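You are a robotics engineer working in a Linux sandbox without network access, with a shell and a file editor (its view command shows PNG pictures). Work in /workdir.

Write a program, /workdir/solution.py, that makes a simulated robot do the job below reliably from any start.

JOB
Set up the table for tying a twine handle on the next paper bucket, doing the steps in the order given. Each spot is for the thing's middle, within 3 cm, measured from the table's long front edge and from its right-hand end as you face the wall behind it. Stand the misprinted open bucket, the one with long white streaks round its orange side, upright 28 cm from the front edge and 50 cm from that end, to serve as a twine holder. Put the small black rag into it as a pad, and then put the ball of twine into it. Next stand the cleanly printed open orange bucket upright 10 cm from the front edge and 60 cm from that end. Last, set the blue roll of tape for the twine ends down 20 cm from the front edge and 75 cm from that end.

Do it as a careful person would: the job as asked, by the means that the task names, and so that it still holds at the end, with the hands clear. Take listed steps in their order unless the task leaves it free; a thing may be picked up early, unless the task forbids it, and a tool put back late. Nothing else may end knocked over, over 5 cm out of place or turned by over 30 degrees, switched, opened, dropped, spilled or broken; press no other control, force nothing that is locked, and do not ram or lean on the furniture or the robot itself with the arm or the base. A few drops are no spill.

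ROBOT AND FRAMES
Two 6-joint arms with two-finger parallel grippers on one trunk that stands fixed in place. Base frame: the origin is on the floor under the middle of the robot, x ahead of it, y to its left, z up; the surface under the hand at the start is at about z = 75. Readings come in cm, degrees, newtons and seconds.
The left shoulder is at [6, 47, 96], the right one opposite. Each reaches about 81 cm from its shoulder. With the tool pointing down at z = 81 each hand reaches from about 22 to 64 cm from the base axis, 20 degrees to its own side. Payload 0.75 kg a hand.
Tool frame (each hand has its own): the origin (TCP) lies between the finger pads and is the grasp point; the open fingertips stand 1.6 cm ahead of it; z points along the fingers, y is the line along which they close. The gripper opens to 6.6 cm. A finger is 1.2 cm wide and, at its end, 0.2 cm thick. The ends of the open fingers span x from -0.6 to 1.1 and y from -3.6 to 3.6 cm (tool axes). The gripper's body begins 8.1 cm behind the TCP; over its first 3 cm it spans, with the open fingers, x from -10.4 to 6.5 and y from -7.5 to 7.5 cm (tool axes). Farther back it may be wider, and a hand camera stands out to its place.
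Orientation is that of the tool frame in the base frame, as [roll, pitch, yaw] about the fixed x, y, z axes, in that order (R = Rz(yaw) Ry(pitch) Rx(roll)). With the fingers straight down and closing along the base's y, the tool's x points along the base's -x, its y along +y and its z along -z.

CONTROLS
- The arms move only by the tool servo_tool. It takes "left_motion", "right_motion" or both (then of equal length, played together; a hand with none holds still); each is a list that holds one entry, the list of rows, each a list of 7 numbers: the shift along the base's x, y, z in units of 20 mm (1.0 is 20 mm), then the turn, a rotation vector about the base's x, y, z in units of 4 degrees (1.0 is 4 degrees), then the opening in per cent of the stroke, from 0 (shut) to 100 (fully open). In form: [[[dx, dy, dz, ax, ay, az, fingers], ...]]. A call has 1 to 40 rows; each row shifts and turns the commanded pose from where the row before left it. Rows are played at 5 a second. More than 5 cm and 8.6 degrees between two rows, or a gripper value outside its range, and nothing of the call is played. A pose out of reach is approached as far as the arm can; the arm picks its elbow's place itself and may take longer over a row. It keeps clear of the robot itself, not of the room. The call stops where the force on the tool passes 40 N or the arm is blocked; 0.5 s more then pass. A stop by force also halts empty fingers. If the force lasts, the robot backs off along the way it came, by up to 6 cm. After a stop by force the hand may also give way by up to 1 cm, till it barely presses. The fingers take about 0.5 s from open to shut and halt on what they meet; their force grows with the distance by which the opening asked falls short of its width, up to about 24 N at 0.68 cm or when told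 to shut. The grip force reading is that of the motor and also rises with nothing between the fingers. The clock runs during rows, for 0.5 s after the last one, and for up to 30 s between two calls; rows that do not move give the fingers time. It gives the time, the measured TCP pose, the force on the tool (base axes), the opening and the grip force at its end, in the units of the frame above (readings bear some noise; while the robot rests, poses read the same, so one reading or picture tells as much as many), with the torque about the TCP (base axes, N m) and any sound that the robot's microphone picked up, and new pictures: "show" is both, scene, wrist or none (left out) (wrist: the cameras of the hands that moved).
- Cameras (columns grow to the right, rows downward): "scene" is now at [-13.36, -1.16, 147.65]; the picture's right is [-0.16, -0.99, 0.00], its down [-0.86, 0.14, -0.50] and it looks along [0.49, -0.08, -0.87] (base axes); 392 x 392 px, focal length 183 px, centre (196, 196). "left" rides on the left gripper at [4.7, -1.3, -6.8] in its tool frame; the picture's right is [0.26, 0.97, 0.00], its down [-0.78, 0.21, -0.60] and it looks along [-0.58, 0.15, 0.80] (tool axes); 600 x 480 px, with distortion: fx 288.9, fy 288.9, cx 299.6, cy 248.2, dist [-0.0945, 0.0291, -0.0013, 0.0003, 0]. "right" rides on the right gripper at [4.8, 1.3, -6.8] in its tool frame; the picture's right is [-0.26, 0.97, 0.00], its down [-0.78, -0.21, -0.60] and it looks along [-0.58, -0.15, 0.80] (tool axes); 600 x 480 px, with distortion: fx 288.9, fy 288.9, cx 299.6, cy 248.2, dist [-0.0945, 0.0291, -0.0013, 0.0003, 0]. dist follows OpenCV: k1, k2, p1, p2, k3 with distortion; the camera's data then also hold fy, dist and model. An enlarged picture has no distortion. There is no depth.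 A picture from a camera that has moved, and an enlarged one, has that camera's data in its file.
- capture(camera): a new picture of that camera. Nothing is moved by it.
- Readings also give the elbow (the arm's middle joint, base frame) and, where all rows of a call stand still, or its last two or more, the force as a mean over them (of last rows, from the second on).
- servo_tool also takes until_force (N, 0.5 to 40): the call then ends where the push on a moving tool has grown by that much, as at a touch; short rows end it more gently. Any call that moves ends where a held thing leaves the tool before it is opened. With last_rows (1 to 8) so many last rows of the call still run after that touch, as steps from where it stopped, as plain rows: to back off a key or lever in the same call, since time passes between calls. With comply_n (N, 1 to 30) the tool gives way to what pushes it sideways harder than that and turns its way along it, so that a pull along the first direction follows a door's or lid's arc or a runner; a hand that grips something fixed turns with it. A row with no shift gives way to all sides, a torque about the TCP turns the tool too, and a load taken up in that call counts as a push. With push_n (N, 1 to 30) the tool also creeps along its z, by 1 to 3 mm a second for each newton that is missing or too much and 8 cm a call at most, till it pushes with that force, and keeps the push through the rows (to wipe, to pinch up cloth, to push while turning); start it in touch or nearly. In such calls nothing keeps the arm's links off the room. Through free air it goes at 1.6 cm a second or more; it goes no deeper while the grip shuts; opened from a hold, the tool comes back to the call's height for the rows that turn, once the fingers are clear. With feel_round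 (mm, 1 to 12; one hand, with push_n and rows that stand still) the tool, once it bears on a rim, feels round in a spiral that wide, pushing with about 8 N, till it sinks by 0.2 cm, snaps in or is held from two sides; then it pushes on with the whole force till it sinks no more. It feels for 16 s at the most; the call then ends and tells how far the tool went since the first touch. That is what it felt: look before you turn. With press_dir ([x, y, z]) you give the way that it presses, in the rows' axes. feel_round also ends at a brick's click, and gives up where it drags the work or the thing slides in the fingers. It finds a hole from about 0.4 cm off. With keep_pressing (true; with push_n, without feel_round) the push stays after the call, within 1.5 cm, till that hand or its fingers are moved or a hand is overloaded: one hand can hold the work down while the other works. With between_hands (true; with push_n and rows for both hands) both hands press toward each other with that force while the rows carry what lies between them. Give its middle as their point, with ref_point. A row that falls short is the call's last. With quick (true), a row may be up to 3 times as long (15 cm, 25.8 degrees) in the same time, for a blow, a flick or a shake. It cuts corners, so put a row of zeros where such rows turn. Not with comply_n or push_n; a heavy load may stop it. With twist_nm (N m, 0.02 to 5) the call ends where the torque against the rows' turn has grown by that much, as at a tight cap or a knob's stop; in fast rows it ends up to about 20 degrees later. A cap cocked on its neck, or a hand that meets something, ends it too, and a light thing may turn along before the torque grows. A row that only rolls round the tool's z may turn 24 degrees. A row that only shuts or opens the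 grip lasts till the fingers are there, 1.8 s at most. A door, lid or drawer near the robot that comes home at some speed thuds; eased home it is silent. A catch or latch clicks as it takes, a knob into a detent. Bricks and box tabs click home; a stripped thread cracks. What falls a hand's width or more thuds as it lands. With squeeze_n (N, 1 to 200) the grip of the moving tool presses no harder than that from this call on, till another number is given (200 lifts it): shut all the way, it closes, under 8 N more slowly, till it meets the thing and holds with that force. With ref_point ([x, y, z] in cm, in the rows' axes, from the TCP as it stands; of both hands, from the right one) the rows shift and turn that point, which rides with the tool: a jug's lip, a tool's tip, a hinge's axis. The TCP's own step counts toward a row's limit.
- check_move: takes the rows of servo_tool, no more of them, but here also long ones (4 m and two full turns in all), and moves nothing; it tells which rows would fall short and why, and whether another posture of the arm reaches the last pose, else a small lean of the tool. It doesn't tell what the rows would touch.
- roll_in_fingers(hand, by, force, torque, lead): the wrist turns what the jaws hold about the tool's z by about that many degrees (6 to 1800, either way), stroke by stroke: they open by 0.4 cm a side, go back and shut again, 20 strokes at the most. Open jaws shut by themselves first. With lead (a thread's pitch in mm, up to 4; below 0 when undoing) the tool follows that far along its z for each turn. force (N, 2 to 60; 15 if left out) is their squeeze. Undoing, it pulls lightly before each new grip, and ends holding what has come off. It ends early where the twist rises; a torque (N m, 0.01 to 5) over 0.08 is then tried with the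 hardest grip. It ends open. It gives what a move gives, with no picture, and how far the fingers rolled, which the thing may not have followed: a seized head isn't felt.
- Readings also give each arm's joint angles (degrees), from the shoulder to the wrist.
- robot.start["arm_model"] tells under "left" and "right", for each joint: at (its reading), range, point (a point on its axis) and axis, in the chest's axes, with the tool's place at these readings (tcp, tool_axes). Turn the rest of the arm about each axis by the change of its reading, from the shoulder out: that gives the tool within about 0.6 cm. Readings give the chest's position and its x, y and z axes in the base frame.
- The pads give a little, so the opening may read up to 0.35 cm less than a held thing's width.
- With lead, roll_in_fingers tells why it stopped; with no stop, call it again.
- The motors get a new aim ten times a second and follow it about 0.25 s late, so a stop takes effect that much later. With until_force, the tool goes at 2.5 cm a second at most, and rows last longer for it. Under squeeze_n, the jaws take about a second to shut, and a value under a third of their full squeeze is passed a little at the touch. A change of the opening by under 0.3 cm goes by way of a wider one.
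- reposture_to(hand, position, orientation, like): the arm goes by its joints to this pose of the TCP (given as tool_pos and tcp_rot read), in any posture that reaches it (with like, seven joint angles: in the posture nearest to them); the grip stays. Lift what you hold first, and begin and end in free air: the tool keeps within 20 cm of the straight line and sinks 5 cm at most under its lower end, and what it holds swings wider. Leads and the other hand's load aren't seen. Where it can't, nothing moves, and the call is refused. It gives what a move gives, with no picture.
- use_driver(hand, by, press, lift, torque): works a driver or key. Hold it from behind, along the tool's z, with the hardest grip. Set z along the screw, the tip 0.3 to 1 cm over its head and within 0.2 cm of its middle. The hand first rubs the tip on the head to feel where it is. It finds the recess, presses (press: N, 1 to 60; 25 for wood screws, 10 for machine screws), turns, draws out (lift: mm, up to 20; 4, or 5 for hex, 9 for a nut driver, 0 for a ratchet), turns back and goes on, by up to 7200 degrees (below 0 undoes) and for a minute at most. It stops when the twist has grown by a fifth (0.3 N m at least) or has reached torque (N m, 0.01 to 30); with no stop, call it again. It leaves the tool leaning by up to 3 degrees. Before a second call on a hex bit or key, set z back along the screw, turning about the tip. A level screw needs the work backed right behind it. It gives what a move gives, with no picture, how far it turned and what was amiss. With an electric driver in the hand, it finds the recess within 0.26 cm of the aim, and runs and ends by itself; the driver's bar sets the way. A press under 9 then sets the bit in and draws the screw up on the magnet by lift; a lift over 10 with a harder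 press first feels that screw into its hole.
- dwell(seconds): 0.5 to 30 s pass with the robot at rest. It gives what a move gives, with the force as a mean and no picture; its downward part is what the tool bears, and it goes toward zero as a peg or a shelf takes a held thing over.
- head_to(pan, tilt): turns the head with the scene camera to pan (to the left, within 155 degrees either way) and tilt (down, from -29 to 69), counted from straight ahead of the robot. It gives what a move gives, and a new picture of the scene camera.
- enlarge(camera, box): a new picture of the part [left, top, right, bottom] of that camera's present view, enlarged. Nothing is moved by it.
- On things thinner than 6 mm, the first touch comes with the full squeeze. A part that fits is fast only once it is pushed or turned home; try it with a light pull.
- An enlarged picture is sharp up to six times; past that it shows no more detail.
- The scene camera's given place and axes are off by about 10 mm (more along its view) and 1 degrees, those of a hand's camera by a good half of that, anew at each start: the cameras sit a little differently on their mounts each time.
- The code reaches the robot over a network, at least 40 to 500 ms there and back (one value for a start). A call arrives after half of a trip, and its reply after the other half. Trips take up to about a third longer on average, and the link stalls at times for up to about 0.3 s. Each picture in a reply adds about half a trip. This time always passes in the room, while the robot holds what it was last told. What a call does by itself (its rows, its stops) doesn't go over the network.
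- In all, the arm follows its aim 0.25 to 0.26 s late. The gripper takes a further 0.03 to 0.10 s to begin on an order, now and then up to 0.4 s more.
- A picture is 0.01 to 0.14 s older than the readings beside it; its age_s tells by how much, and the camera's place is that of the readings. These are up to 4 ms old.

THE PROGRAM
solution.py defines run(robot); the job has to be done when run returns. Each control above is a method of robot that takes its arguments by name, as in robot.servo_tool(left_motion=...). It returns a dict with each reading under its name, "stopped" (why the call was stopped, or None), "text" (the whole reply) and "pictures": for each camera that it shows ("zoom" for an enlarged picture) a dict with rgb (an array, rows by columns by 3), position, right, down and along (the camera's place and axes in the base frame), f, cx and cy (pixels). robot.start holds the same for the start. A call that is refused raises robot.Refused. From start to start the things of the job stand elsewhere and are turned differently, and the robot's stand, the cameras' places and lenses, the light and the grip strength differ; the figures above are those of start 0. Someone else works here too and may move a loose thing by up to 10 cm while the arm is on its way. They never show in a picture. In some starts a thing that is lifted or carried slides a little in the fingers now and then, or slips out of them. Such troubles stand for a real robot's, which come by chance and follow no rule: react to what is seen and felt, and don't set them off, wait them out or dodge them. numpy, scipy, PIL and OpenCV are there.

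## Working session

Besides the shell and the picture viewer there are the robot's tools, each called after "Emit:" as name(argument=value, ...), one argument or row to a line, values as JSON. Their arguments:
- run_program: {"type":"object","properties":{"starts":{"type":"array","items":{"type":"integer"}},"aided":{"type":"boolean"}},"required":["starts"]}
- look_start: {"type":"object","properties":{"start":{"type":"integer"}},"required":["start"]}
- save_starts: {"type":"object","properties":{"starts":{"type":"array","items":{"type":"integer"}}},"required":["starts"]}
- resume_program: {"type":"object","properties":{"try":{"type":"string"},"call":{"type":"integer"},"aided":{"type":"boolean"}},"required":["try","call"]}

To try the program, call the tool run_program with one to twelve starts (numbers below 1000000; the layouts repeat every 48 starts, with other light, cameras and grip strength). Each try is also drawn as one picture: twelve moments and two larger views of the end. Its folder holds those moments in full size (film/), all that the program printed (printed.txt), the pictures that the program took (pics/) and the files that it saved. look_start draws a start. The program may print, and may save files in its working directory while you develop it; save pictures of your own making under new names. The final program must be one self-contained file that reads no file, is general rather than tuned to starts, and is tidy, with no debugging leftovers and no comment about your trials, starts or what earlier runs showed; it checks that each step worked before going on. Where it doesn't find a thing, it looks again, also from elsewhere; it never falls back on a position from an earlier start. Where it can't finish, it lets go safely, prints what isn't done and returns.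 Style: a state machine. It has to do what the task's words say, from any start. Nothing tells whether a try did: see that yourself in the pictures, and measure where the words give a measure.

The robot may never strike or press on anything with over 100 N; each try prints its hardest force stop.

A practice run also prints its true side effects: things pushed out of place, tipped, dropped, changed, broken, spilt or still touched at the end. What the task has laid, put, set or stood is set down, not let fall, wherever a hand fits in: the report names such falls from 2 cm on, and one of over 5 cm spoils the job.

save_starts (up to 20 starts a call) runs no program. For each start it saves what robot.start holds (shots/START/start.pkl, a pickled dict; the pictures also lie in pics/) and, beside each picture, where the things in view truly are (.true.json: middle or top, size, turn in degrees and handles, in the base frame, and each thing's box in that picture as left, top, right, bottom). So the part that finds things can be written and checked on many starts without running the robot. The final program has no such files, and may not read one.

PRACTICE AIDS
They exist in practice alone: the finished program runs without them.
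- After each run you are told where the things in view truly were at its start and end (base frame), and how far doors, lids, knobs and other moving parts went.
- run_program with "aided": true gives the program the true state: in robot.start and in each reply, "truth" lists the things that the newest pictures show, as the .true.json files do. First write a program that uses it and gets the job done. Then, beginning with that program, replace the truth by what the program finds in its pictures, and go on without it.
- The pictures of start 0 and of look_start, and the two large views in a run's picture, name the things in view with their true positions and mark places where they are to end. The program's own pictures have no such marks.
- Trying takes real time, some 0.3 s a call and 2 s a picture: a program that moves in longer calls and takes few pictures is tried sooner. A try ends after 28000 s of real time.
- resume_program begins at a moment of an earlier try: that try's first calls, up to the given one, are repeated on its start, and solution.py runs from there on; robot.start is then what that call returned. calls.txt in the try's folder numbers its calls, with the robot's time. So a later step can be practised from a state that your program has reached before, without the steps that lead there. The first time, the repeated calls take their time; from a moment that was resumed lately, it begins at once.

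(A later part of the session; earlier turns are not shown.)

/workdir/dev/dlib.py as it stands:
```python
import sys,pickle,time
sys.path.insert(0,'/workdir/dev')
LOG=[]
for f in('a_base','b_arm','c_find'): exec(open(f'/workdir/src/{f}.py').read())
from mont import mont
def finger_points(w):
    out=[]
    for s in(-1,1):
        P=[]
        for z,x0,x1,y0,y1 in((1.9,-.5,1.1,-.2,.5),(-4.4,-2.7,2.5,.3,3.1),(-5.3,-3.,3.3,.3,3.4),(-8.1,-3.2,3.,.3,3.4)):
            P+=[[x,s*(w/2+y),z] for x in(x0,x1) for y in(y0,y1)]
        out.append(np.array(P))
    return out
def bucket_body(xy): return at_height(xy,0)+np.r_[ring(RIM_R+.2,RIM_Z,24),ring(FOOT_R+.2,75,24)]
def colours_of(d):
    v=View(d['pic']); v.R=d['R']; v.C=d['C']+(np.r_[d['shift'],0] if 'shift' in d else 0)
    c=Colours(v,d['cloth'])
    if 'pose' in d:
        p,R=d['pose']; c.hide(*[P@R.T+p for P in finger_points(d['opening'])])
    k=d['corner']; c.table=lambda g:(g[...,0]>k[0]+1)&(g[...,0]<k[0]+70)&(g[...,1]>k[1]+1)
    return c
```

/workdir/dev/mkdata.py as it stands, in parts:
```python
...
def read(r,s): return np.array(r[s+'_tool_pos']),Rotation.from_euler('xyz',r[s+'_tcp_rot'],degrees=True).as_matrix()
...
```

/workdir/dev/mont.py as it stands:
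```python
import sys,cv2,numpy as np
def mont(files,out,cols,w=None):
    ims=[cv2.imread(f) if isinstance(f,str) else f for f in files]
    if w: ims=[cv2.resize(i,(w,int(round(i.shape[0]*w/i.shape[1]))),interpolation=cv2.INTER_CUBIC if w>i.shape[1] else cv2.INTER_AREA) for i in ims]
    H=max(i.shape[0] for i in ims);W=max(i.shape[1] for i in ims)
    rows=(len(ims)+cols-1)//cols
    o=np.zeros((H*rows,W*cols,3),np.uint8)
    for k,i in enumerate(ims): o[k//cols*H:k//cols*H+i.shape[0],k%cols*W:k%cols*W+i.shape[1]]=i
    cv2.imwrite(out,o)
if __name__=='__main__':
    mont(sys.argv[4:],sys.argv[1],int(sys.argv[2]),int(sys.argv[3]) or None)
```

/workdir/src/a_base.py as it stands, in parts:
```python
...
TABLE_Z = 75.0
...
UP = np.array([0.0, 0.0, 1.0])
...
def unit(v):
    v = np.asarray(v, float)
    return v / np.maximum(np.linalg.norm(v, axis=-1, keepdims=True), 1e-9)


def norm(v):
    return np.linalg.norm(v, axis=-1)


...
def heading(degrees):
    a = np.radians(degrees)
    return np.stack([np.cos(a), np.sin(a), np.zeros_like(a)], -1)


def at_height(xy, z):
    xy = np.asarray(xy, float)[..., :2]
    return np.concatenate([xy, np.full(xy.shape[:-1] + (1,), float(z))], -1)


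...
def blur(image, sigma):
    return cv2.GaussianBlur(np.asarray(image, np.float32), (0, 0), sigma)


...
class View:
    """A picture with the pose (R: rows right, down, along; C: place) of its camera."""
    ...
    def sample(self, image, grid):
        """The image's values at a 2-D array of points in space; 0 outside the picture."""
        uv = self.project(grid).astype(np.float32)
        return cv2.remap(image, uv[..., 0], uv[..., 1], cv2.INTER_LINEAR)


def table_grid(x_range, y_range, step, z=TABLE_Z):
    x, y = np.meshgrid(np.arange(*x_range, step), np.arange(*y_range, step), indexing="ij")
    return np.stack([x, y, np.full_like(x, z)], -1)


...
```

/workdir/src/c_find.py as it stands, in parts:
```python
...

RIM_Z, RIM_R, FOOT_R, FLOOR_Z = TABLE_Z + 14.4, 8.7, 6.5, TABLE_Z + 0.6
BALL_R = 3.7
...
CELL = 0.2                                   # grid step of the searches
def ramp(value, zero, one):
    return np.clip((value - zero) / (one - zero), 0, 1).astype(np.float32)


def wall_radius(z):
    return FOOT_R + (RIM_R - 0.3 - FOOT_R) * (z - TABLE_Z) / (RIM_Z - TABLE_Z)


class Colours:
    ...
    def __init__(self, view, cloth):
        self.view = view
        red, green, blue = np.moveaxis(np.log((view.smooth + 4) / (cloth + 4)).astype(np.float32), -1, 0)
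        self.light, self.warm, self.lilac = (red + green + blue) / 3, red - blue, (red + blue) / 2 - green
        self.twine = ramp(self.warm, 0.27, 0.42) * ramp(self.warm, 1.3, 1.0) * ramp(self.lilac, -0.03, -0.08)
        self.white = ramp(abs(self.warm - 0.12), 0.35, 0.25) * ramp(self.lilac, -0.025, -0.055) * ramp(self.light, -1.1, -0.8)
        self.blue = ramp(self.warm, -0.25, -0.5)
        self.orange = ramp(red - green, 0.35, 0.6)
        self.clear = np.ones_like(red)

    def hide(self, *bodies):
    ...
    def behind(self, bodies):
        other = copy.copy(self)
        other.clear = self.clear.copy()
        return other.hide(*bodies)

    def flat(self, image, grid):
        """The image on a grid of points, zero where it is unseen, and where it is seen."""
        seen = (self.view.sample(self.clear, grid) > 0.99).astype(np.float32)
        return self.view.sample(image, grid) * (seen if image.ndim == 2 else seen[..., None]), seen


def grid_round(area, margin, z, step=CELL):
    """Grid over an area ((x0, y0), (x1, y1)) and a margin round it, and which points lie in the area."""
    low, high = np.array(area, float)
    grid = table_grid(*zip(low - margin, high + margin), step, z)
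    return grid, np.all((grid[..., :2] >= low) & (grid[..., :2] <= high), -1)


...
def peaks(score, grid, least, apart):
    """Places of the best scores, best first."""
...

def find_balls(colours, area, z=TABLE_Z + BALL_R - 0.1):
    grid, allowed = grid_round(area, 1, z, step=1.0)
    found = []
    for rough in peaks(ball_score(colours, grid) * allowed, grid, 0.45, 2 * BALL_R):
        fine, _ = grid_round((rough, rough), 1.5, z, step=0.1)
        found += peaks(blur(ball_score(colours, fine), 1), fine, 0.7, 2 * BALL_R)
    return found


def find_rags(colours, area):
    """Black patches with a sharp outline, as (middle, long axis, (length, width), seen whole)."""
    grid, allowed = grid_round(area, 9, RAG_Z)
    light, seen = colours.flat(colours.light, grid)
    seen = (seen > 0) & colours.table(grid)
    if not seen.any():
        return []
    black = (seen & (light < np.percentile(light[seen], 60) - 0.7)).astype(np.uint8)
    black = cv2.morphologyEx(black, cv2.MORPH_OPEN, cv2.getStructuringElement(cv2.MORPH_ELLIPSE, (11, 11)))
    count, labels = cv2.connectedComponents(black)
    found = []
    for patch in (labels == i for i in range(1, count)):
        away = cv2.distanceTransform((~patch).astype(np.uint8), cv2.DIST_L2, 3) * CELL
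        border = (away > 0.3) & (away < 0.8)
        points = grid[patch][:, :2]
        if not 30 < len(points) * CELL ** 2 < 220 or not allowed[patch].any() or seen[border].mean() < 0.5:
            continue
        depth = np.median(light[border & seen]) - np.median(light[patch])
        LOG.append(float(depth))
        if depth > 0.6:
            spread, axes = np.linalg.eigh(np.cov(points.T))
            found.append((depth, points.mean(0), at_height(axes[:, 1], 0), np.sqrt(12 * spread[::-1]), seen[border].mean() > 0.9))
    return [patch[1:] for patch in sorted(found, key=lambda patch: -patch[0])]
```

View /workdir/dev/m1.png

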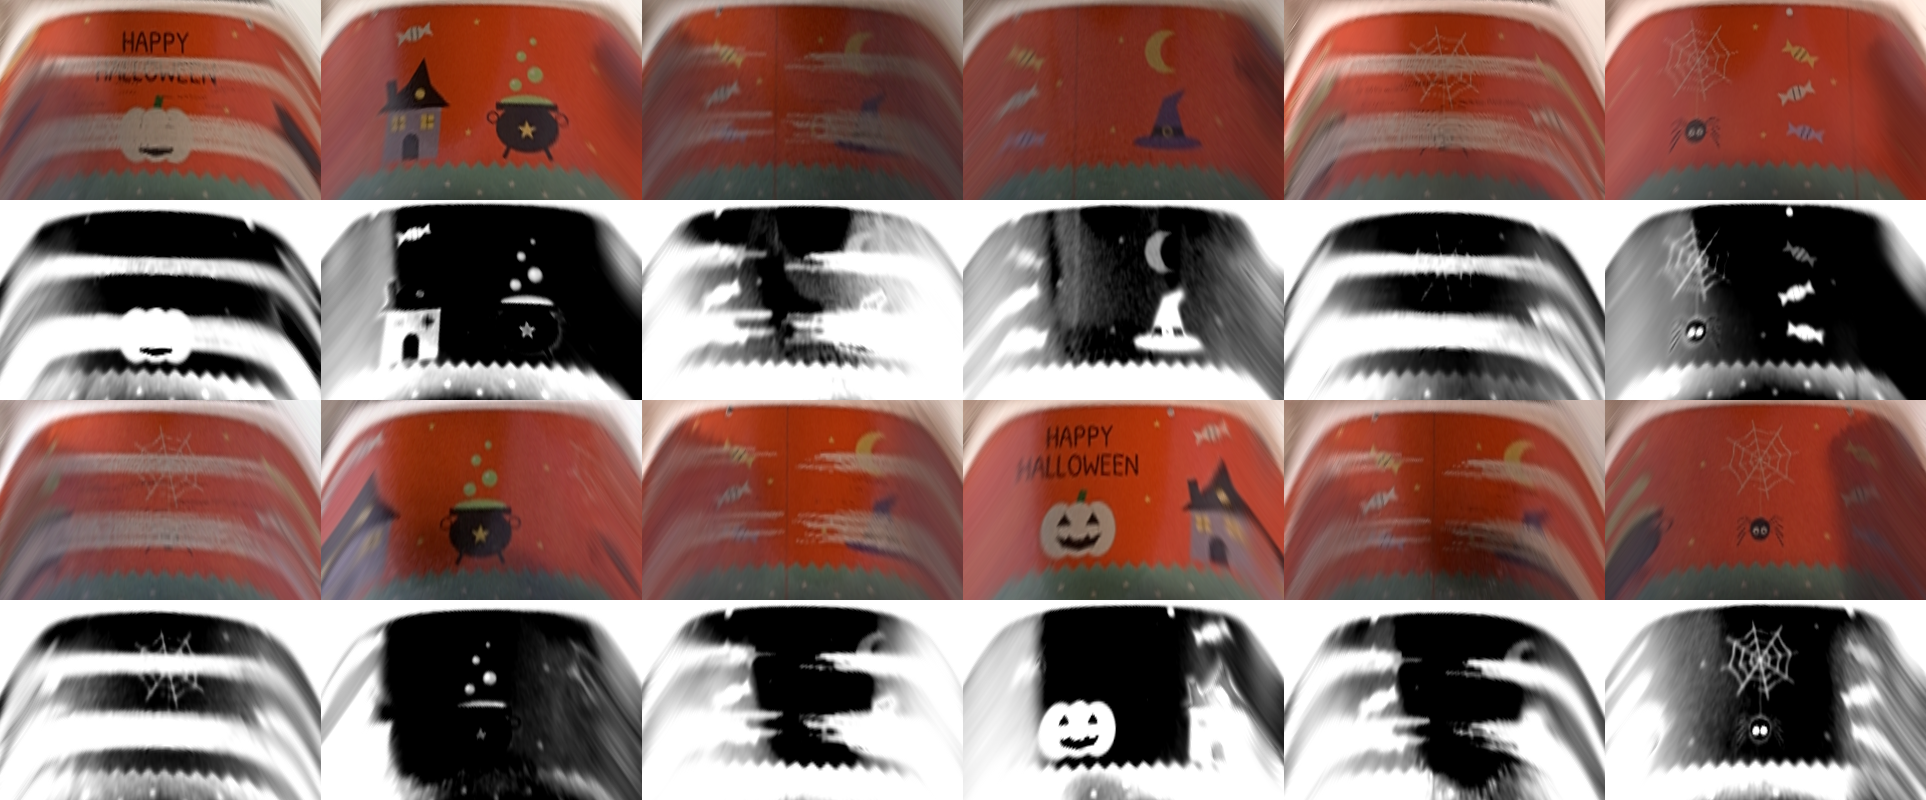

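```bash
cd /workdir; python3 - <<'EOF'
s=open('src/c_find.py').read()
s=s.replace("TABLE_Z + 14.4, 8.7, 6.5,","TABLE_Z + 14.4, 8.7, 6.9,").replace("RIM_R - 0.3 - FOOT_R","RIM_R - 0.25 - FOOT_R")
s=s.replace("def find_balls(colours, area, z=TABLE_Z + BALL_R - 0.1):","def find_balls(colours, area, z=TABLE_Z + BALL_R + 0.1):")
s=s.replace("if depth > 0.6:","if depth > 0.55:")
s=s.replace("""        self.clear = np.ones_like(red)
""","""        self.green, self.pale = green, green - red
        self.clear = np.ones_like(red)
""")
s=s.replace("""        seen = (self.view.sample(self.clear, grid) > 0.99).astype(np.float32)
""","""        steep = unit(self.view.C - grid)[..., 2] > 0.4
        seen = ((self.view.sample(self.clear, grid) > 0.99) & steep).astype(np.float32)
""")
s+='''

def streakiness(colours, place):
    """How far two pale bands run round the side of a bucket that faces the camera; None if too little shows."""
    towards = colours.view.C[:2] - place
    angles = np.degrees(np.arctan2(towards[1], towards[0])) + np.arange(-50, 51)
    z = np.arange(TABLE_Z + 3, RIM_Z - 2, 0.1)[:, None, None]
    wall = at_height(place, 0) + heading(angles) * wall_radius(z) + z * UP
    image, seen = colours.flat(np.dstack([colours.pale, colours.green]), wall)
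    facing = (unit(colours.view.C - wall) * (heading(angles) - 0.11 * UP)).sum(-1).min(0) > 0.1
    usable = facing & (seen.min(0) > 0)
    if usable.mean() < 0.7:
        return None
    pale, green = np.moveaxis(image[:, usable], -1, 0)
    orange = pale <= np.percentile(pale, 30, axis=0)
    above = [channel - (channel * orange).sum(0) / orange.sum(0) for channel in (pale, green)]
    streak = cv2.dilate(ramp(np.minimum(*above), 0.1, 0.2), np.ones((3, 1), np.uint8)).mean(1)
    return np.mean([half.max() for half in np.array_split(streak, 2)])


def find_corner(colours):
    """Where the table's front edge meets its right-hand end; None unless both show clearly."""
    grid = table_grid((5, 70), (-85, 0), CELL)
    image, seen = colours.flat(np.dstack([colours.light, colours.warm, colours.lilac]), grid)
    light, warm, lilac = np.moveaxis(image, -1, 0)
    cloth = seen * (abs(warm) < 0.3) * (lilac > -0.04) * (light > -0.8)
    corner = []
    for axis in (0, 1):
        level, sure, covered = (np.moveaxis(a, axis, 0) for a in (light, seen, cloth))
        lines = covered.sum(0) * CELL > 8
        level, sure, covered = level[:, lines], sure[:, lines], covered[:, lines]
        both = sure[4:] * sure[:-4]
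        rise = (ramp(level[4:] - level[:-4], 0.1, 0.8) * both).sum(1) / np.maximum(both.sum(1), 8 / CELL)
        share = covered.sum(1) / np.maximum(sure.sum(1), 8 / CELL)
        begins = int(np.argmax(blur(share[:, None], 3) > 0.3))
        near = np.arange(max(begins - int(7 / CELL), 0), min(begins + int(4 / CELL), len(rise)))
        LOG.append((rise[near].max(), (begins - near[rise[near].argmax()] - 2) * CELL))
        if rise[near].max() < 0.3:
            return None
        corner.append(grid[0, 0, axis] + CELL * (near[blur(rise[:, None], 1)[near].argmax()] + 2))
    return np.array(corner)


def find_stack(colours, area):
    """A stack of buckets upside down: orange higher up than one bucket, with rims and twine below."""
    grid, _ = grid_round(area, 0, 0, step=0.7)
    ray = unit(at_height(grid - colours.view.C, 0))
    across = np.cross(UP, ray)

    def share(image, heights, angles, radius):
        samples = [colours.flat(image, grid + radius * (y * across - x * ray) + z * UP)
                   for z in heights for x, y, _ in heading(np.array(angles))]
        found, seen = np.mean(samples, 0)
        return found / np.maximum(seen, 0.5)

    front, solid = (-70, -35, 0, 35, 70), ramp(colours.warm, 0.15, 0.3)
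    score = (share(colours.orange, (RIM_Z + 1, RIM_Z + 4, RIM_Z + 7), front, 7.5)
             * share(solid, (TABLE_Z + 1, TABLE_Z + 5, TABLE_Z + 9), front, RIM_R)
             * (1 - share(solid, (TABLE_Z,), front, RIM_R + 3)))
    return peaks(blur(score, 1), grid, 0.3, 3 * RIM_R)
'''
open('src/c_find.py','w').write(s)
EOF
cat > dev/t14.py <<'EOF'
exec(open('/workdir/dev/dlib.py').read())
D=pickle.load(open('/workdir/dev/data.pkl','rb'))
k=sys.argv[1]
for d in D:
    if d['cloth'] is None: continue
    c=colours_of(d); T=d['truth']
    if d['cam']=='zoom':
        if d['fitted']: v0=View(d['pic']); corr=(v0.R.T@d['R'],d['C']+np.r_[d['shift'],0]-v0.C)
        else: c.view.R=c.view.R@corr[0]; c.view.C=c.view.C+corr[1]
    LOG.clear()
    if k=='streak':
        r=[]
        for n,o in(('misprinted bucket','blank bucket'),('blank bucket','misprinted bucket')):
            if n not in T: r.append(None); continue
            p=np.array(T[n]['centre'][:2]); cc=c
            if o in T and norm(T[o]['centre'][:2]-c.view.C[:2])<norm(p-c.view.C[:2]): cc=c.behind([bucket_body(T[o]['centre'])])
            s=streakiness(cc,p); r.append(s and round(float(s),2))
        if any(r): print(d['tag'],r)
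    if k=='corner' and d['cam']=='right' and (d['tag'][0]=='s' or d['tag'][:3]=='010'):
        r=find_corner(c); print(d['tag'],r if r is None else (r-d['corner']).round(1),np.round(LOG,2).tolist())
    if k=='stack' and d['cam']!='right'and (d['tag'][0]=='s' or d['tag'][:3]=='010'):
        r=find_stack(c,((25,-50),(65,70))); print(d['tag'],[(q-d['corner']-[16.65,106.1]).round(1) for q in r],np.round(LOG,2))
EOF
python3 dev/t14.py streak | column -c 200; python3 dev/t14.py corner | column -c 200;  python3 dev/t14.py stack | sed 's/array//g' | column -c 200
```

```text
bash: column: command not found
Exception ignored on flushing sys.stdout:
BrokenPipeError: [Errno 32] Broken pipe
bash: column: command not found
Exception ignored on flushing sys.stdout:
BrokenPipeError: [Errno 32] Broken pipe
bash: column: command not found
```

```bash
cd /workdir; python3 dev/t14.py streak | paste - - - ; python3 dev/t14.py corner | paste - -;  python3 dev/t14.py stack | sed 's/array//g' | paste - -
```

```text
s2_0_right [None, 0.5]	s3_0_right [None, 0.63]	s12_0_left [0.58, None]
s16_0_left [None, 0.33]	s19_0_left [0.87, None]	s20_0_left [0.58, None]
s23_0_left [0.82, None]	s27_0_right [None, 0.53]	s27_0_left [0.85, None]
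s29_0_right [None, 0.54]	s31_0_left [0.92, None]	010_start12_0_left [0.58, None]
010_start12_6_zoom [0.99, 0.63]	010_start12_8_zoom [1.0, None]	010_start12_9_zoom [None, 0.65]
010_start16_0_left [None, 0.33]	010_start16_6_zoom [0.61, 0.45]	010_start16_8_zoom [0.92, None]
010_start16_9_zoom [None, 0.46]	010_start2_0_right [None, 0.5]	010_start2_2_left [0.88, None]
010_start2_6_zoom [0.88, 0.49]	010_start2_8_zoom [0.99, None]	010_start2_9_zoom [None, 0.68]
010_start23_0_left [0.82, None]	010_start23_6_zoom [0.87, 0.34]	010_start23_8_zoom [0.77, None]
010_start23_9_zoom [None, 0.3]	010_start3_0_right [None, 0.63]	010_start3_2_left [None, 0.47]
010_start3_6_zoom [0.67, 0.62]	010_start3_8_zoom [0.89, None]	010_start3_9_zoom [None, 0.58]
010_start4_2_left [None, 0.36]	010_start4_6_zoom [0.58, 0.37]	010_start4_8_zoom [0.88, None]
010_start4_9_zoom [None, 0.48]	008_start0_19_right [1.0, None]	008_start0_29_zoom [0.97, None]
008_start0_31_zoom [0.87, None]	008_start0_35_right [0.96, None]	009_start0_24_zoom [0.93, None]
009_start0_26_zoom [0.88, None]	009_start0_31_zoom [0.87, None]	
s0_0_right [ 0.8 -0. ] [[0.84, 0.0], [1.0, 3.4]]	s1_0_right [ 0.8 -0. ] [[0.85, 0.2], [1.0, 3.4]]
s2_0_right [ 0.8 -0. ] [[1.0, 0.0], [0.95, 3.0]]	s3_0_right [ 0.2 -0. ] [[0.65, 0.4], [0.98, 3.2]]
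s4_0_right [ 0.8 -0. ] [[0.92, 0.0], [1.0, 3.4]]	s5_0_right [ 1.1 -0. ] [[0.92, 0.0], [1.0, 3.4]]
s6_0_right [ 0.1 -0. ] [[0.84, 0.4], [1.0, 3.4]]	s7_0_right [ 0.8 -0.2] [[0.76, 0.2], [1.0, 3.4]]
s8_0_right [ 0.1 -0. ] [[0.81, 0.4], [0.98, 3.0]]	s9_0_right [ 0.8 -0.2] [[0.81, 0.0], [1.0, 3.4]]
s10_0_right [ 0.8 -0. ] [[0.92, 0.0], [0.98, 3.2]]	s11_0_right [ 0.8 -0. ] [[0.81, 0.0], [0.68, 3.0]]
s12_0_right [ 0.6 -0. ] [[0.86, -0.2], [0.99, 3.0]]	s13_0_right [ 0.8 -0. ] [[0.8, 0.0], [1.0, 3.2]]
s14_0_right [ 0.8 -0. ] [[0.96, 0.0], [1.0, 3.4]]	s15_0_right [ 0.8 -0. ] [[0.86, 0.0], [0.6, 3.0]]
s16_0_right [ 0.1 -0. ] [[0.89, 0.4], [0.99, 3.0]]	s17_0_right [ 0.8 -0. ] [[0.9, 0.0], [1.0, 3.4]]
s18_0_right [ 0.8 -0. ] [[0.91, 0.0], [1.0, 3.0]]	s19_0_right [-0.1 -0. ] [[0.83, 0.6], [0.99, 3.2]]
s20_0_right [ 1.1 -0. ] [[0.97, -0.2], [0.52, 3.0]]	s21_0_right [ 1.1 -0. ] [[0.99, 0.0], [1.0, 3.4]]
s22_0_right [ 0.8 -0. ] [[1.0, -0.2], [0.99, 3.2]]	s23_0_right [ 0.8 -0. ] [[1.0, -0.2], [0.99, 3.2]]
s24_0_right [ 1.1 -0. ] [[0.98, -0.2], [1.0, 3.4]]	s25_0_right [ 0.4 -0. ] [[0.91, 0.4], [1.0, 3.2]]
s26_0_right [ 0.8 -0. ] [[0.94, 0.0], [0.65, 3.0]]	s27_0_right [ 0.9 -0. ] [[1.0, 0.0], [1.0, 3.4]]
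s28_0_right [ 0.8 -0. ] [[0.94, 0.0], [0.91, 3.0]]	s29_0_right [ 0.8 -0. ] [[0.83, 0.0], [0.5, 3.2]]
s30_0_right [ 0.8 -0. ] [[0.98, 0.0], [1.0, 3.2]]	s31_0_right [ 0.8 -0. ] [[0.74, 0.2], [0.62, 3.0]]
010_start12_0_right [ 0.6 -0. ] [[0.86, -0.2], [0.99, 3.0]]	010_start12_4_right [0.9 0.2] [[0.98, 0.0], [1.0, 3.4]]
010_start16_0_right [ 0.1 -0. ] [[0.89, 0.4], [0.99, 3.0]]	010_start16_4_right [ 0.6 -0.4] [[1.0, 0.0], [0.99, 3.0]]
010_start2_0_right [ 0.8 -0. ] [[1.0, 0.0], [0.95, 3.0]]	010_start2_4_right [ 0.8 -0.4] [[1.0, 0.0], [0.98, 3.2]]
010_start23_0_right [ 0.8 -0. ] [[1.0, -0.2], [0.99, 3.2]]	010_start23_4_right None [[0.78, -0.4], [0.02, -2.0]]
010_start3_0_right [ 0.2 -0. ] [[0.65, 0.4], [0.98, 3.2]]	010_start3_4_right [ 0.6 -0.2] [[0.9, 0.0], [0.73, 3.4]]
010_start4_0_right [ 0.8 -0. ] [[0.92, 0.0], [1.0, 3.4]]	010_start4_4_right [ 1.1 -0. ] [[0.85, -0.4], [0.99, 3.0]]
s0_0_left [([-0.8, -0.7])] [ 0.5  -0.01]	s1_0_left [([ 0.6, -0.7])] [ 0.33 -0.  ]
s2_0_left [([-7.1, -1.5])] [ 0.37 -0.03]	s3_0_left [([ 0.5, -1.3])] [ 0.42 -0.04]
s4_0_left [([ 2. , -1.3])] [ 0.69 -0.02]	s5_0_left [([ 0.6, -0.1])] [ 0.56 -0.02]
s6_0_left [] [-0.2]	s7_0_left [([ 3.4, -2.7])] [ 0.58 -0.01]
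s8_0_left [] [-0.04]	s9_0_left [([ 0.6, -0.7])] [ 0.42 -0.01]
s10_0_left [([ 1.3, -2.1])] [ 0.44 -0.01]	s11_0_left [([ 4.1, -1.4])] [ 0.56 -0.  ]
s12_0_left [([ 1.2, -0.8])] [ 0.54 -0.03]	s13_0_left [([ 4.1, -1.4])] [ 0.42 -0.02]
s14_0_left [([ 2. , -2.1])] [ 0.5  -0.01]	s15_0_left [([ 2. , -0.7])] [ 0.52 -0.  ]
s16_0_left [] [-0.23]	s17_0_left [([ 2. , -2.8])] [ 0.41 -0.01]
s18_0_left [([ 1.3, -2.1])] [ 0.4  -0.02]	s19_0_left [([ 1.9, -2. ])] [ 0.4  -0.05]
s20_0_left [([ 2. , -0.7])] [ 0.55 -0.01]	s21_0_left [([ 2. , -0.8])] [ 0.69 -0.01]
s22_0_left [([ 2. , -0.7])] [ 0.69 -0.  ]	s23_0_left [([-0.8, -0.8])] [ 0.46 -0.03]
s24_0_left [([ 4.1, -1.5])] [ 0.51 -0.03]	s25_0_left [([ 1.2, -0.8])] [ 0.5  -0.01]
s26_0_left [([ 0.6, -0.1])] [ 0.57 -0.01]	s27_0_left [([ 1.9, -1.3])] [ 0.63 -0.05]
s28_0_left [([ 1.3, -0.1])] [ 0.76 -0.  ]	s29_0_left [([ 2. , -3.5])] [ 0.37 -0.02]
s30_0_left [([ 1.3, -0.8])] [ 0.49 -0.01]	s31_0_left [([ 2. , -3.4])] [ 0.44 -0.03]
010_start12_0_left [([ 1.2, -0.8])] [ 0.54 -0.03]	010_start12_2_left [] [-0.24]
010_start12_6_zoom [] [-0.12]	010_start12_7_zoom [([-0.9, -0.8])] [ 0.5  -0.04]
010_start12_8_zoom [] [-0.13]	010_start12_9_zoom [] [-0.18]
010_start16_0_left [] [-0.23]	010_start16_2_left [([1.2, 0.8])] [ 0.48 -0.07]
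010_start16_6_zoom [([-0.9, -0.6])] [ 0.47 -0.1 ]	010_start16_7_zoom [([ 1.2, -1.3])] [ 0.58 -0.01]
010_start16_8_zoom [] [-0.05]	010_start16_9_zoom [] [-0.08]
010_start2_0_left [([-7.1, -1.5])] [ 0.37 -0.03]	010_start2_2_left [([ 0.6, -0.1])] [ 0.43 -0.04]
010_start2_6_zoom [] [-0.04]	010_start2_7_zoom [([-0.8, -1.5])] [ 0.55 -0.06]
010_start2_8_zoom [] [-0.07]	010_start2_9_zoom [] [-0.12]
010_start23_0_left [([-0.8, -0.8])] [ 0.46 -0.03]	010_start23_2_left [([ 0.6, -0.8])] [ 0.37 -0.03]
010_start23_6_zoom [] [-0.05]	010_start23_7_zoom [([-0.8, -0.8])] [ 0.61 -0.03]
010_start23_8_zoom [] [-0.05]	010_start23_9_zoom [] [-0.08]
010_start3_0_left [([ 0.5, -1.3])] [ 0.42 -0.04]	010_start3_2_left [([1.2, 0.8])] [ 0.4 -0.1]
010_start3_6_zoom [] [-0.24]	010_start3_7_zoom [([ 1.2, -1.3])] [ 0.55 -0.  ]
010_start3_8_zoom [] [-0.06]	010_start3_9_zoom [] [-0.08]
010_start4_0_left [([ 2. , -1.3])] [ 0.69 -0.02]	010_start4_2_left [([1.3, 0.1])] [ 0.45 -0.05]
010_start4_6_zoom [] [-0.06]	010_start4_7_zoom [([-0.1, -0.6])] [ 0.54 -0.02]
010_start4_8_zoom [] [-0.05]	010_start4_9_zoom [] [-0.05]
```

```bash
cd /workdir; ls; ls src dev runs; cat src/a_base.py
```

```text
dev
pics
runs
shots
solution.py
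src
start0
dev:
cloth.py
common.py
data.pkl
dlib.py
e1.py
e2.py
e3.py
e4.py
e5.py
e6.py
e7.py
e8.py
explib.py
explib2.py
m1.png
m2.png
mkdata.py
mont.py
t1.py
t10.py
t11.py
t12.py
t13.py
t14.py
t2.py
t3.py
t4.py
t5.py
t6.py
t7.py
t8.py
t9.py
tab.py

runs:
002_start1
004_start0
005_start0
006_start0
006_start1
007_start0
008_start0
009_start0
010_start12
010_start16
010_start2
010_start23
010_start3
010_start4

src:
a_base.py
b_arm.py
c_find.py
"""Sets up the table for tying a twine handle on a paper bucket.

The checks of the tablecloth serve as a ruler: every picture is registered to
them, which gives the true pose of its camera, and so of the hand that bears it.
All lengths are in cm, all places in the base frame as the cloth fixes it.
"""
import copy

import cv2
import numpy as np
from scipy.ndimage import map_coordinates
from scipy.optimize import least_squares
from scipy.spatial.transform import Rotation

TABLE_Z = 75.0
CHECK = 4.242                                # period of the cloth's pattern
UP = np.array([0.0, 0.0, 1.0])
DOWN = np.diag([-1.0, 1.0, -1.0])            # tool axes with the fingers down


def unit(v):
    v = np.asarray(v, float)
    return v / np.maximum(np.linalg.norm(v, axis=-1, keepdims=True), 1e-9)


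def norm(v):
    return np.linalg.norm(v, axis=-1)


def turn(rotvec):
    """Matrix of a rotation vector in radians."""
    return Rotation.from_rotvec(rotvec).as_matrix()


def rotvec(matrix):
    return Rotation.from_matrix(matrix).as_rotvec()


def heading(degrees):
    a = np.radians(degrees)
    return np.stack([np.cos(a), np.sin(a), np.zeros_like(a)], -1)


def at_height(xy, z):
    xy = np.asarray(xy, float)[..., :2]
    return np.concatenate([xy, np.full(xy.shape[:-1] + (1,), float(z))], -1)


def ring(radius, z, count):
    return radius * heading(np.arange(count) * 360.0 / count) + z * UP


def blur(image, sigma):
    return cv2.GaussianBlur(np.asarray(image, np.float32), (0, 0), sigma)


def lookup(image, uv):
    return map_coordinates(image, [uv[..., 1], uv[..., 0]], order=1, mode="nearest")


def wrap(value, period):
    return (value + period / 2) % period - period / 2


# ---------------------------------------------------------------- pictures

class View:
    """A picture with the pose (R: rows right, down, along; C: place) of its camera."""

    def __init__(self, picture):
        self.rgb = picture["rgb"]
        self.R = Rotation.from_matrix([picture[k] for k in ("right", "down", "along")]).as_matrix()
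        self.C = np.array(picture["position"], float)
        self.f = np.array([picture["f"], picture.get("fy", picture["f"])], float)
        self.centre = np.array([picture["cx"], picture["cy"]], float) - 0.5
        self.dist = np.array(picture.get("dist", np.zeros(5)), float)
        self.size = np.array(self.rgb.shape[1::-1])
        self.smooth = blur(self.rgb, 0.8)
        self.cloth_colour = None

    def project(self, points):
        c = (np.asarray(points, float) - self.C) @ self.R.T
        depth = np.maximum(c[..., 2], 1e-3)
        x, y = c[..., 0] / depth, c[..., 1] / depth
        k1, k2, p1, p2, k3 = self.dist
        r2 = np.minimum(x * x + y * y, 2.5)
        k = 1 + r2 * (k1 + r2 * (k2 + r2 * k3))
        u = x * k + 2 * p1 * x * y + p2 * (r2 + 2 * x * x)
        v = y * k + 2 * p2 * x * y + p1 * (r2 + 2 * y * y)
        return np.clip(np.stack([u, v], -1) * self.f + self.centre, -9999, 9999)

    def rays(self, uv):
        uv = np.asarray(uv, float)
        matrix = np.array([[self.f[0], 0, self.centre[0]], [0, self.f[1], self.centre[1]], [0, 0, 1]])
        flat = cv2.undistortPointsIter(uv.reshape(-1, 1, 2), matrix, self.dist, None, None, (3, 20, 1e-6))
        flat = flat.reshape(-1, 2)
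        return unit(np.c_[flat, np.ones(len(flat))] @ self.R).reshape(uv.shape[:-1] + (3,))

    def on_plane(self, uv, z):
        d = self.rays(uv)
        return self.C + d * ((z - self.C[2]) / np.minimum(d[..., 2:], -1e-3))

    def inside(self, uv, margin=1):
        return np.all((uv >= margin) & (uv <= self.size - 1 - margin), -1)

    def sample(self, image, grid):
        """The image's values at a 2-D array of points in space; 0 outside the picture."""
        uv = self.project(grid).astype(np.float32)
        return cv2.remap(image, uv[..., 0], uv[..., 1], cv2.INTER_LINEAR)


def table_grid(x_range, y_range, step, z=TABLE_Z):
    x, y = np.meshgrid(np.arange(*x_range, step), np.arange(*y_range, step), indexing="ij")
    return np.stack([x, y, np.full_like(x, z)], -1)


def robust_solve(rows, values, weights, damping):
    x = np.zeros(rows.shape[1])
    for _ in range(5):
        residual = values - rows @ x
        spread = max(1.5 * np.median(abs(residual)), 0.01)
        w = weights / (1 + (residual / spread / 2) ** 2)
        x = np.linalg.solve(rows.T @ (rows * w[:, None]) + damping * np.eye(len(x)), rows.T @ (values * w))
    return x, spread


def fit_cloth(view, rough):
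    """Turns and lifts the camera till the checks lie square and at their true size.

    Returns (phase of the pattern in x and y, area of cloth used), or None with
    the view left as it was.
    """
    before = view.R, view.C
    log = np.log(view.smooth + 4)
    tint = log[..., 2] - log[..., 0]
    lit = (view.smooth.mean(2) > 0.3 * np.percentile(view.smooth, 75)) & (view.smooth.max(2) < 250)
    grid = table_grid((15, 100), (-65, 65), CHECK / 8)
    k = 2 * np.pi / CHECK
    waves = [np.exp(-1j * k * grid[..., i]) for i in (0, 1)]
    coarse_rounds = 6 if rough else 3
    usable = lit
    for round_ in range(coarse_rounds + 3):
        mask = cv2.erode(usable.astype(np.float32), np.ones((5, 5), np.uint8), borderValue=0)
        seen = view.sample(np.dstack([tint * mask, mask]), grid)
        dx, dy, dz = np.moveaxis(grid - view.C, -1, 0)
        w = (seen[..., 1] > 0.99) & (view.f[0] * CHECK * -dz / (dx * dx + dy * dy + dz * dz) > 5)
        signal = np.clip(seen[..., 0] - blur(seen[..., 0] * w, 5) / (blur(w, 5) + 1e-3), -0.15, 0.15) * w
        sigma = 5 if round_ < coarse_rounds else 7
        energy = np.sqrt(blur(signal ** 2, sigma) * blur(w, sigma)) + 1e-3
        local = [(blur(signal * e.real, sigma) + 1j * blur(signal * e.imag, sigma)) / energy for e in waves]
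        good = np.clip((np.minimum(*map(abs, local)) - 0.2) / 0.15, 0, 1) * w * (blur(w, sigma) > 0.6)
        if (good > 0).sum() < 200:
            view.R, view.C = before
            return None
        usable = lit & (abs(tint - np.median(seen[..., 0][good > 0])) < 0.3)
        slopes = [np.stack([-dx * dy / dz, dz + dx * dx / dz, -dy, -dx / dz], -1),
                  np.stack([-dz - dy * dy / dz, dx * dy / dz, dx, -dy / dz], -1)]
        parts = []
        if round_ < coarse_rounds:           # from the phase steps between neighbours
            for z, slope in zip(local, slopes):
                for a, b in ((np.s_[4::2, ::2], np.s_[:-4:2, ::2]), (np.s_[::2, 4::2], np.s_[::2, :-4:2])):
                    both = good[a] * good[b]
                    use = both > 0
                    parts.append(((slope[a] - slope[b])[use], np.angle(z[a] * z[b].conj())[use] / k, both[use]))
        else:                                # from the phase itself
            use = good > 0
            phase = np.array([np.angle((z * good).sum()) for z in local])
            for i, (z, slope) in enumerate(zip(local, slopes)):
                rows = np.c_[slope[use], np.tile(np.eye(2)[i], (use.sum(), 1))]
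                parts.append((rows, np.angle(z[use] * np.exp(-1j * phase[i])) / k, good[use]))
        rows, values, weights = (np.concatenate(p) for p in zip(*parts))
        if len(values) < 30:
            view.R, view.C = before
            return None
        step, spread = robust_solve(rows, values, weights, 1e-3)
        view.R = view.R @ turn(step[:3]).T
        view.C = view.C + step[3] * UP
    area = good.sum() * (CHECK / 8) ** 2
    if spread > 0.09 or area < 150 or norm(rotvec(view.R.T @ before[0])) > 0.25 or abs(view.C[2] - before[1][2]) > 4:
        view.R, view.C = before
        return None
    view.cloth_colour = np.median(view.sample(view.smooth, grid)[good > 0], 0)
    return phase / k + step[4:], area


def finger_outline():
    """Points on the outline of the open fingers (tool frame), with its direction and side there."""
    points, tangents, sides = [], [], []
    for side in (-1, 1):
        a, b = np.array([0.76, 3.275 * side, 1.58]), np.array([-0.205, 3.275 * side, 1.58])
        outer, inner = np.array([0.21, 0.417 * side, -1]), np.array([-0.352, 0.096 * side, -1])
        edges = ((a + [0, 0.235 * side, 0], outer, np.linspace(0.25, 2.6, 12), 1),
                 (a, b - a, np.linspace(0.2, 0.8, 6), -1),
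                 (b, inner, np.linspace(0.25, 4.0, 12), -1))
        for start, direction, steps, sense in edges:
            points += [start + t * direction for t in steps]
            tangents += [sense * direction] * len(steps)
            sides += [side] * len(steps)
    return np.array(points), np.array(tangents), np.array(sides)


def fit_mount(picture, mount):
    """The hand camera's pose in the tool frame, from the open fingers in its picture; None if unclear."""
    view = View(picture)
    grey = view.smooth.mean(2)
    points, tangents, sides = finger_outline()

    def outline(x):
        view.R, view.C = mount[0] @ turn(x[3:]).T, mount[1] + x[:3]
        uv = view.project(points)
        along = unit(view.project(points + 0.05 * tangents) - uv)
        return uv, np.c_[along[:, 1], -along[:, 0]] * sides[:, None]

    _, normal = outline(np.zeros(6))
    axis = np.arange(-1.7, 1.71, 0.1)
    shifts = np.stack(np.meshgrid(axis, axis, axis), -1).reshape(-1, 3)
    uv = view.project(points - shifts[:, None])
    log = np.log(blur(grey, 1.2) + 8)
    within = lookup(log, uv - 3 * normal)
    score = (np.clip(lookup(log, uv + 3 * normal) - within, -0.3, 0.8) - 0.1 * within).mean(1)
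    x = np.r_[shifts[score.argmax()], 0, 0, 0]
    for reach in (5, 3):
        uv, normal = outline(x)
        steps = np.arange(-reach, reach + 0.01, 0.25)
        line = uv[:, None] + normal[:, None] * steps[:, None]
        rise = lookup(grey, line + normal[:, None]) - lookup(grey, line - normal[:, None])
        best = (rise * np.exp(-lookup(grey, line - 3 * normal[:, None]) / 40)).argmax(1)
        edge, clear = uv + normal * steps[best, None], rise[np.arange(len(uv)), best] > 5
        fit = least_squares(lambda x: np.r_[((outline(x)[0] - edge) * normal).sum(1) * clear / 0.5,
                                            x[:3] / 0.45, x[3:] / 0.007], x, loss="soft_l1")
        x = fit.x
    agree = clear & (abs(fit.fun[:len(points)]) < 2.5)
    if min(agree[sides == side].mean() for side in (-1, 1)) < 0.6:
        return None
    outline(x)
    return view.R, view.C
```

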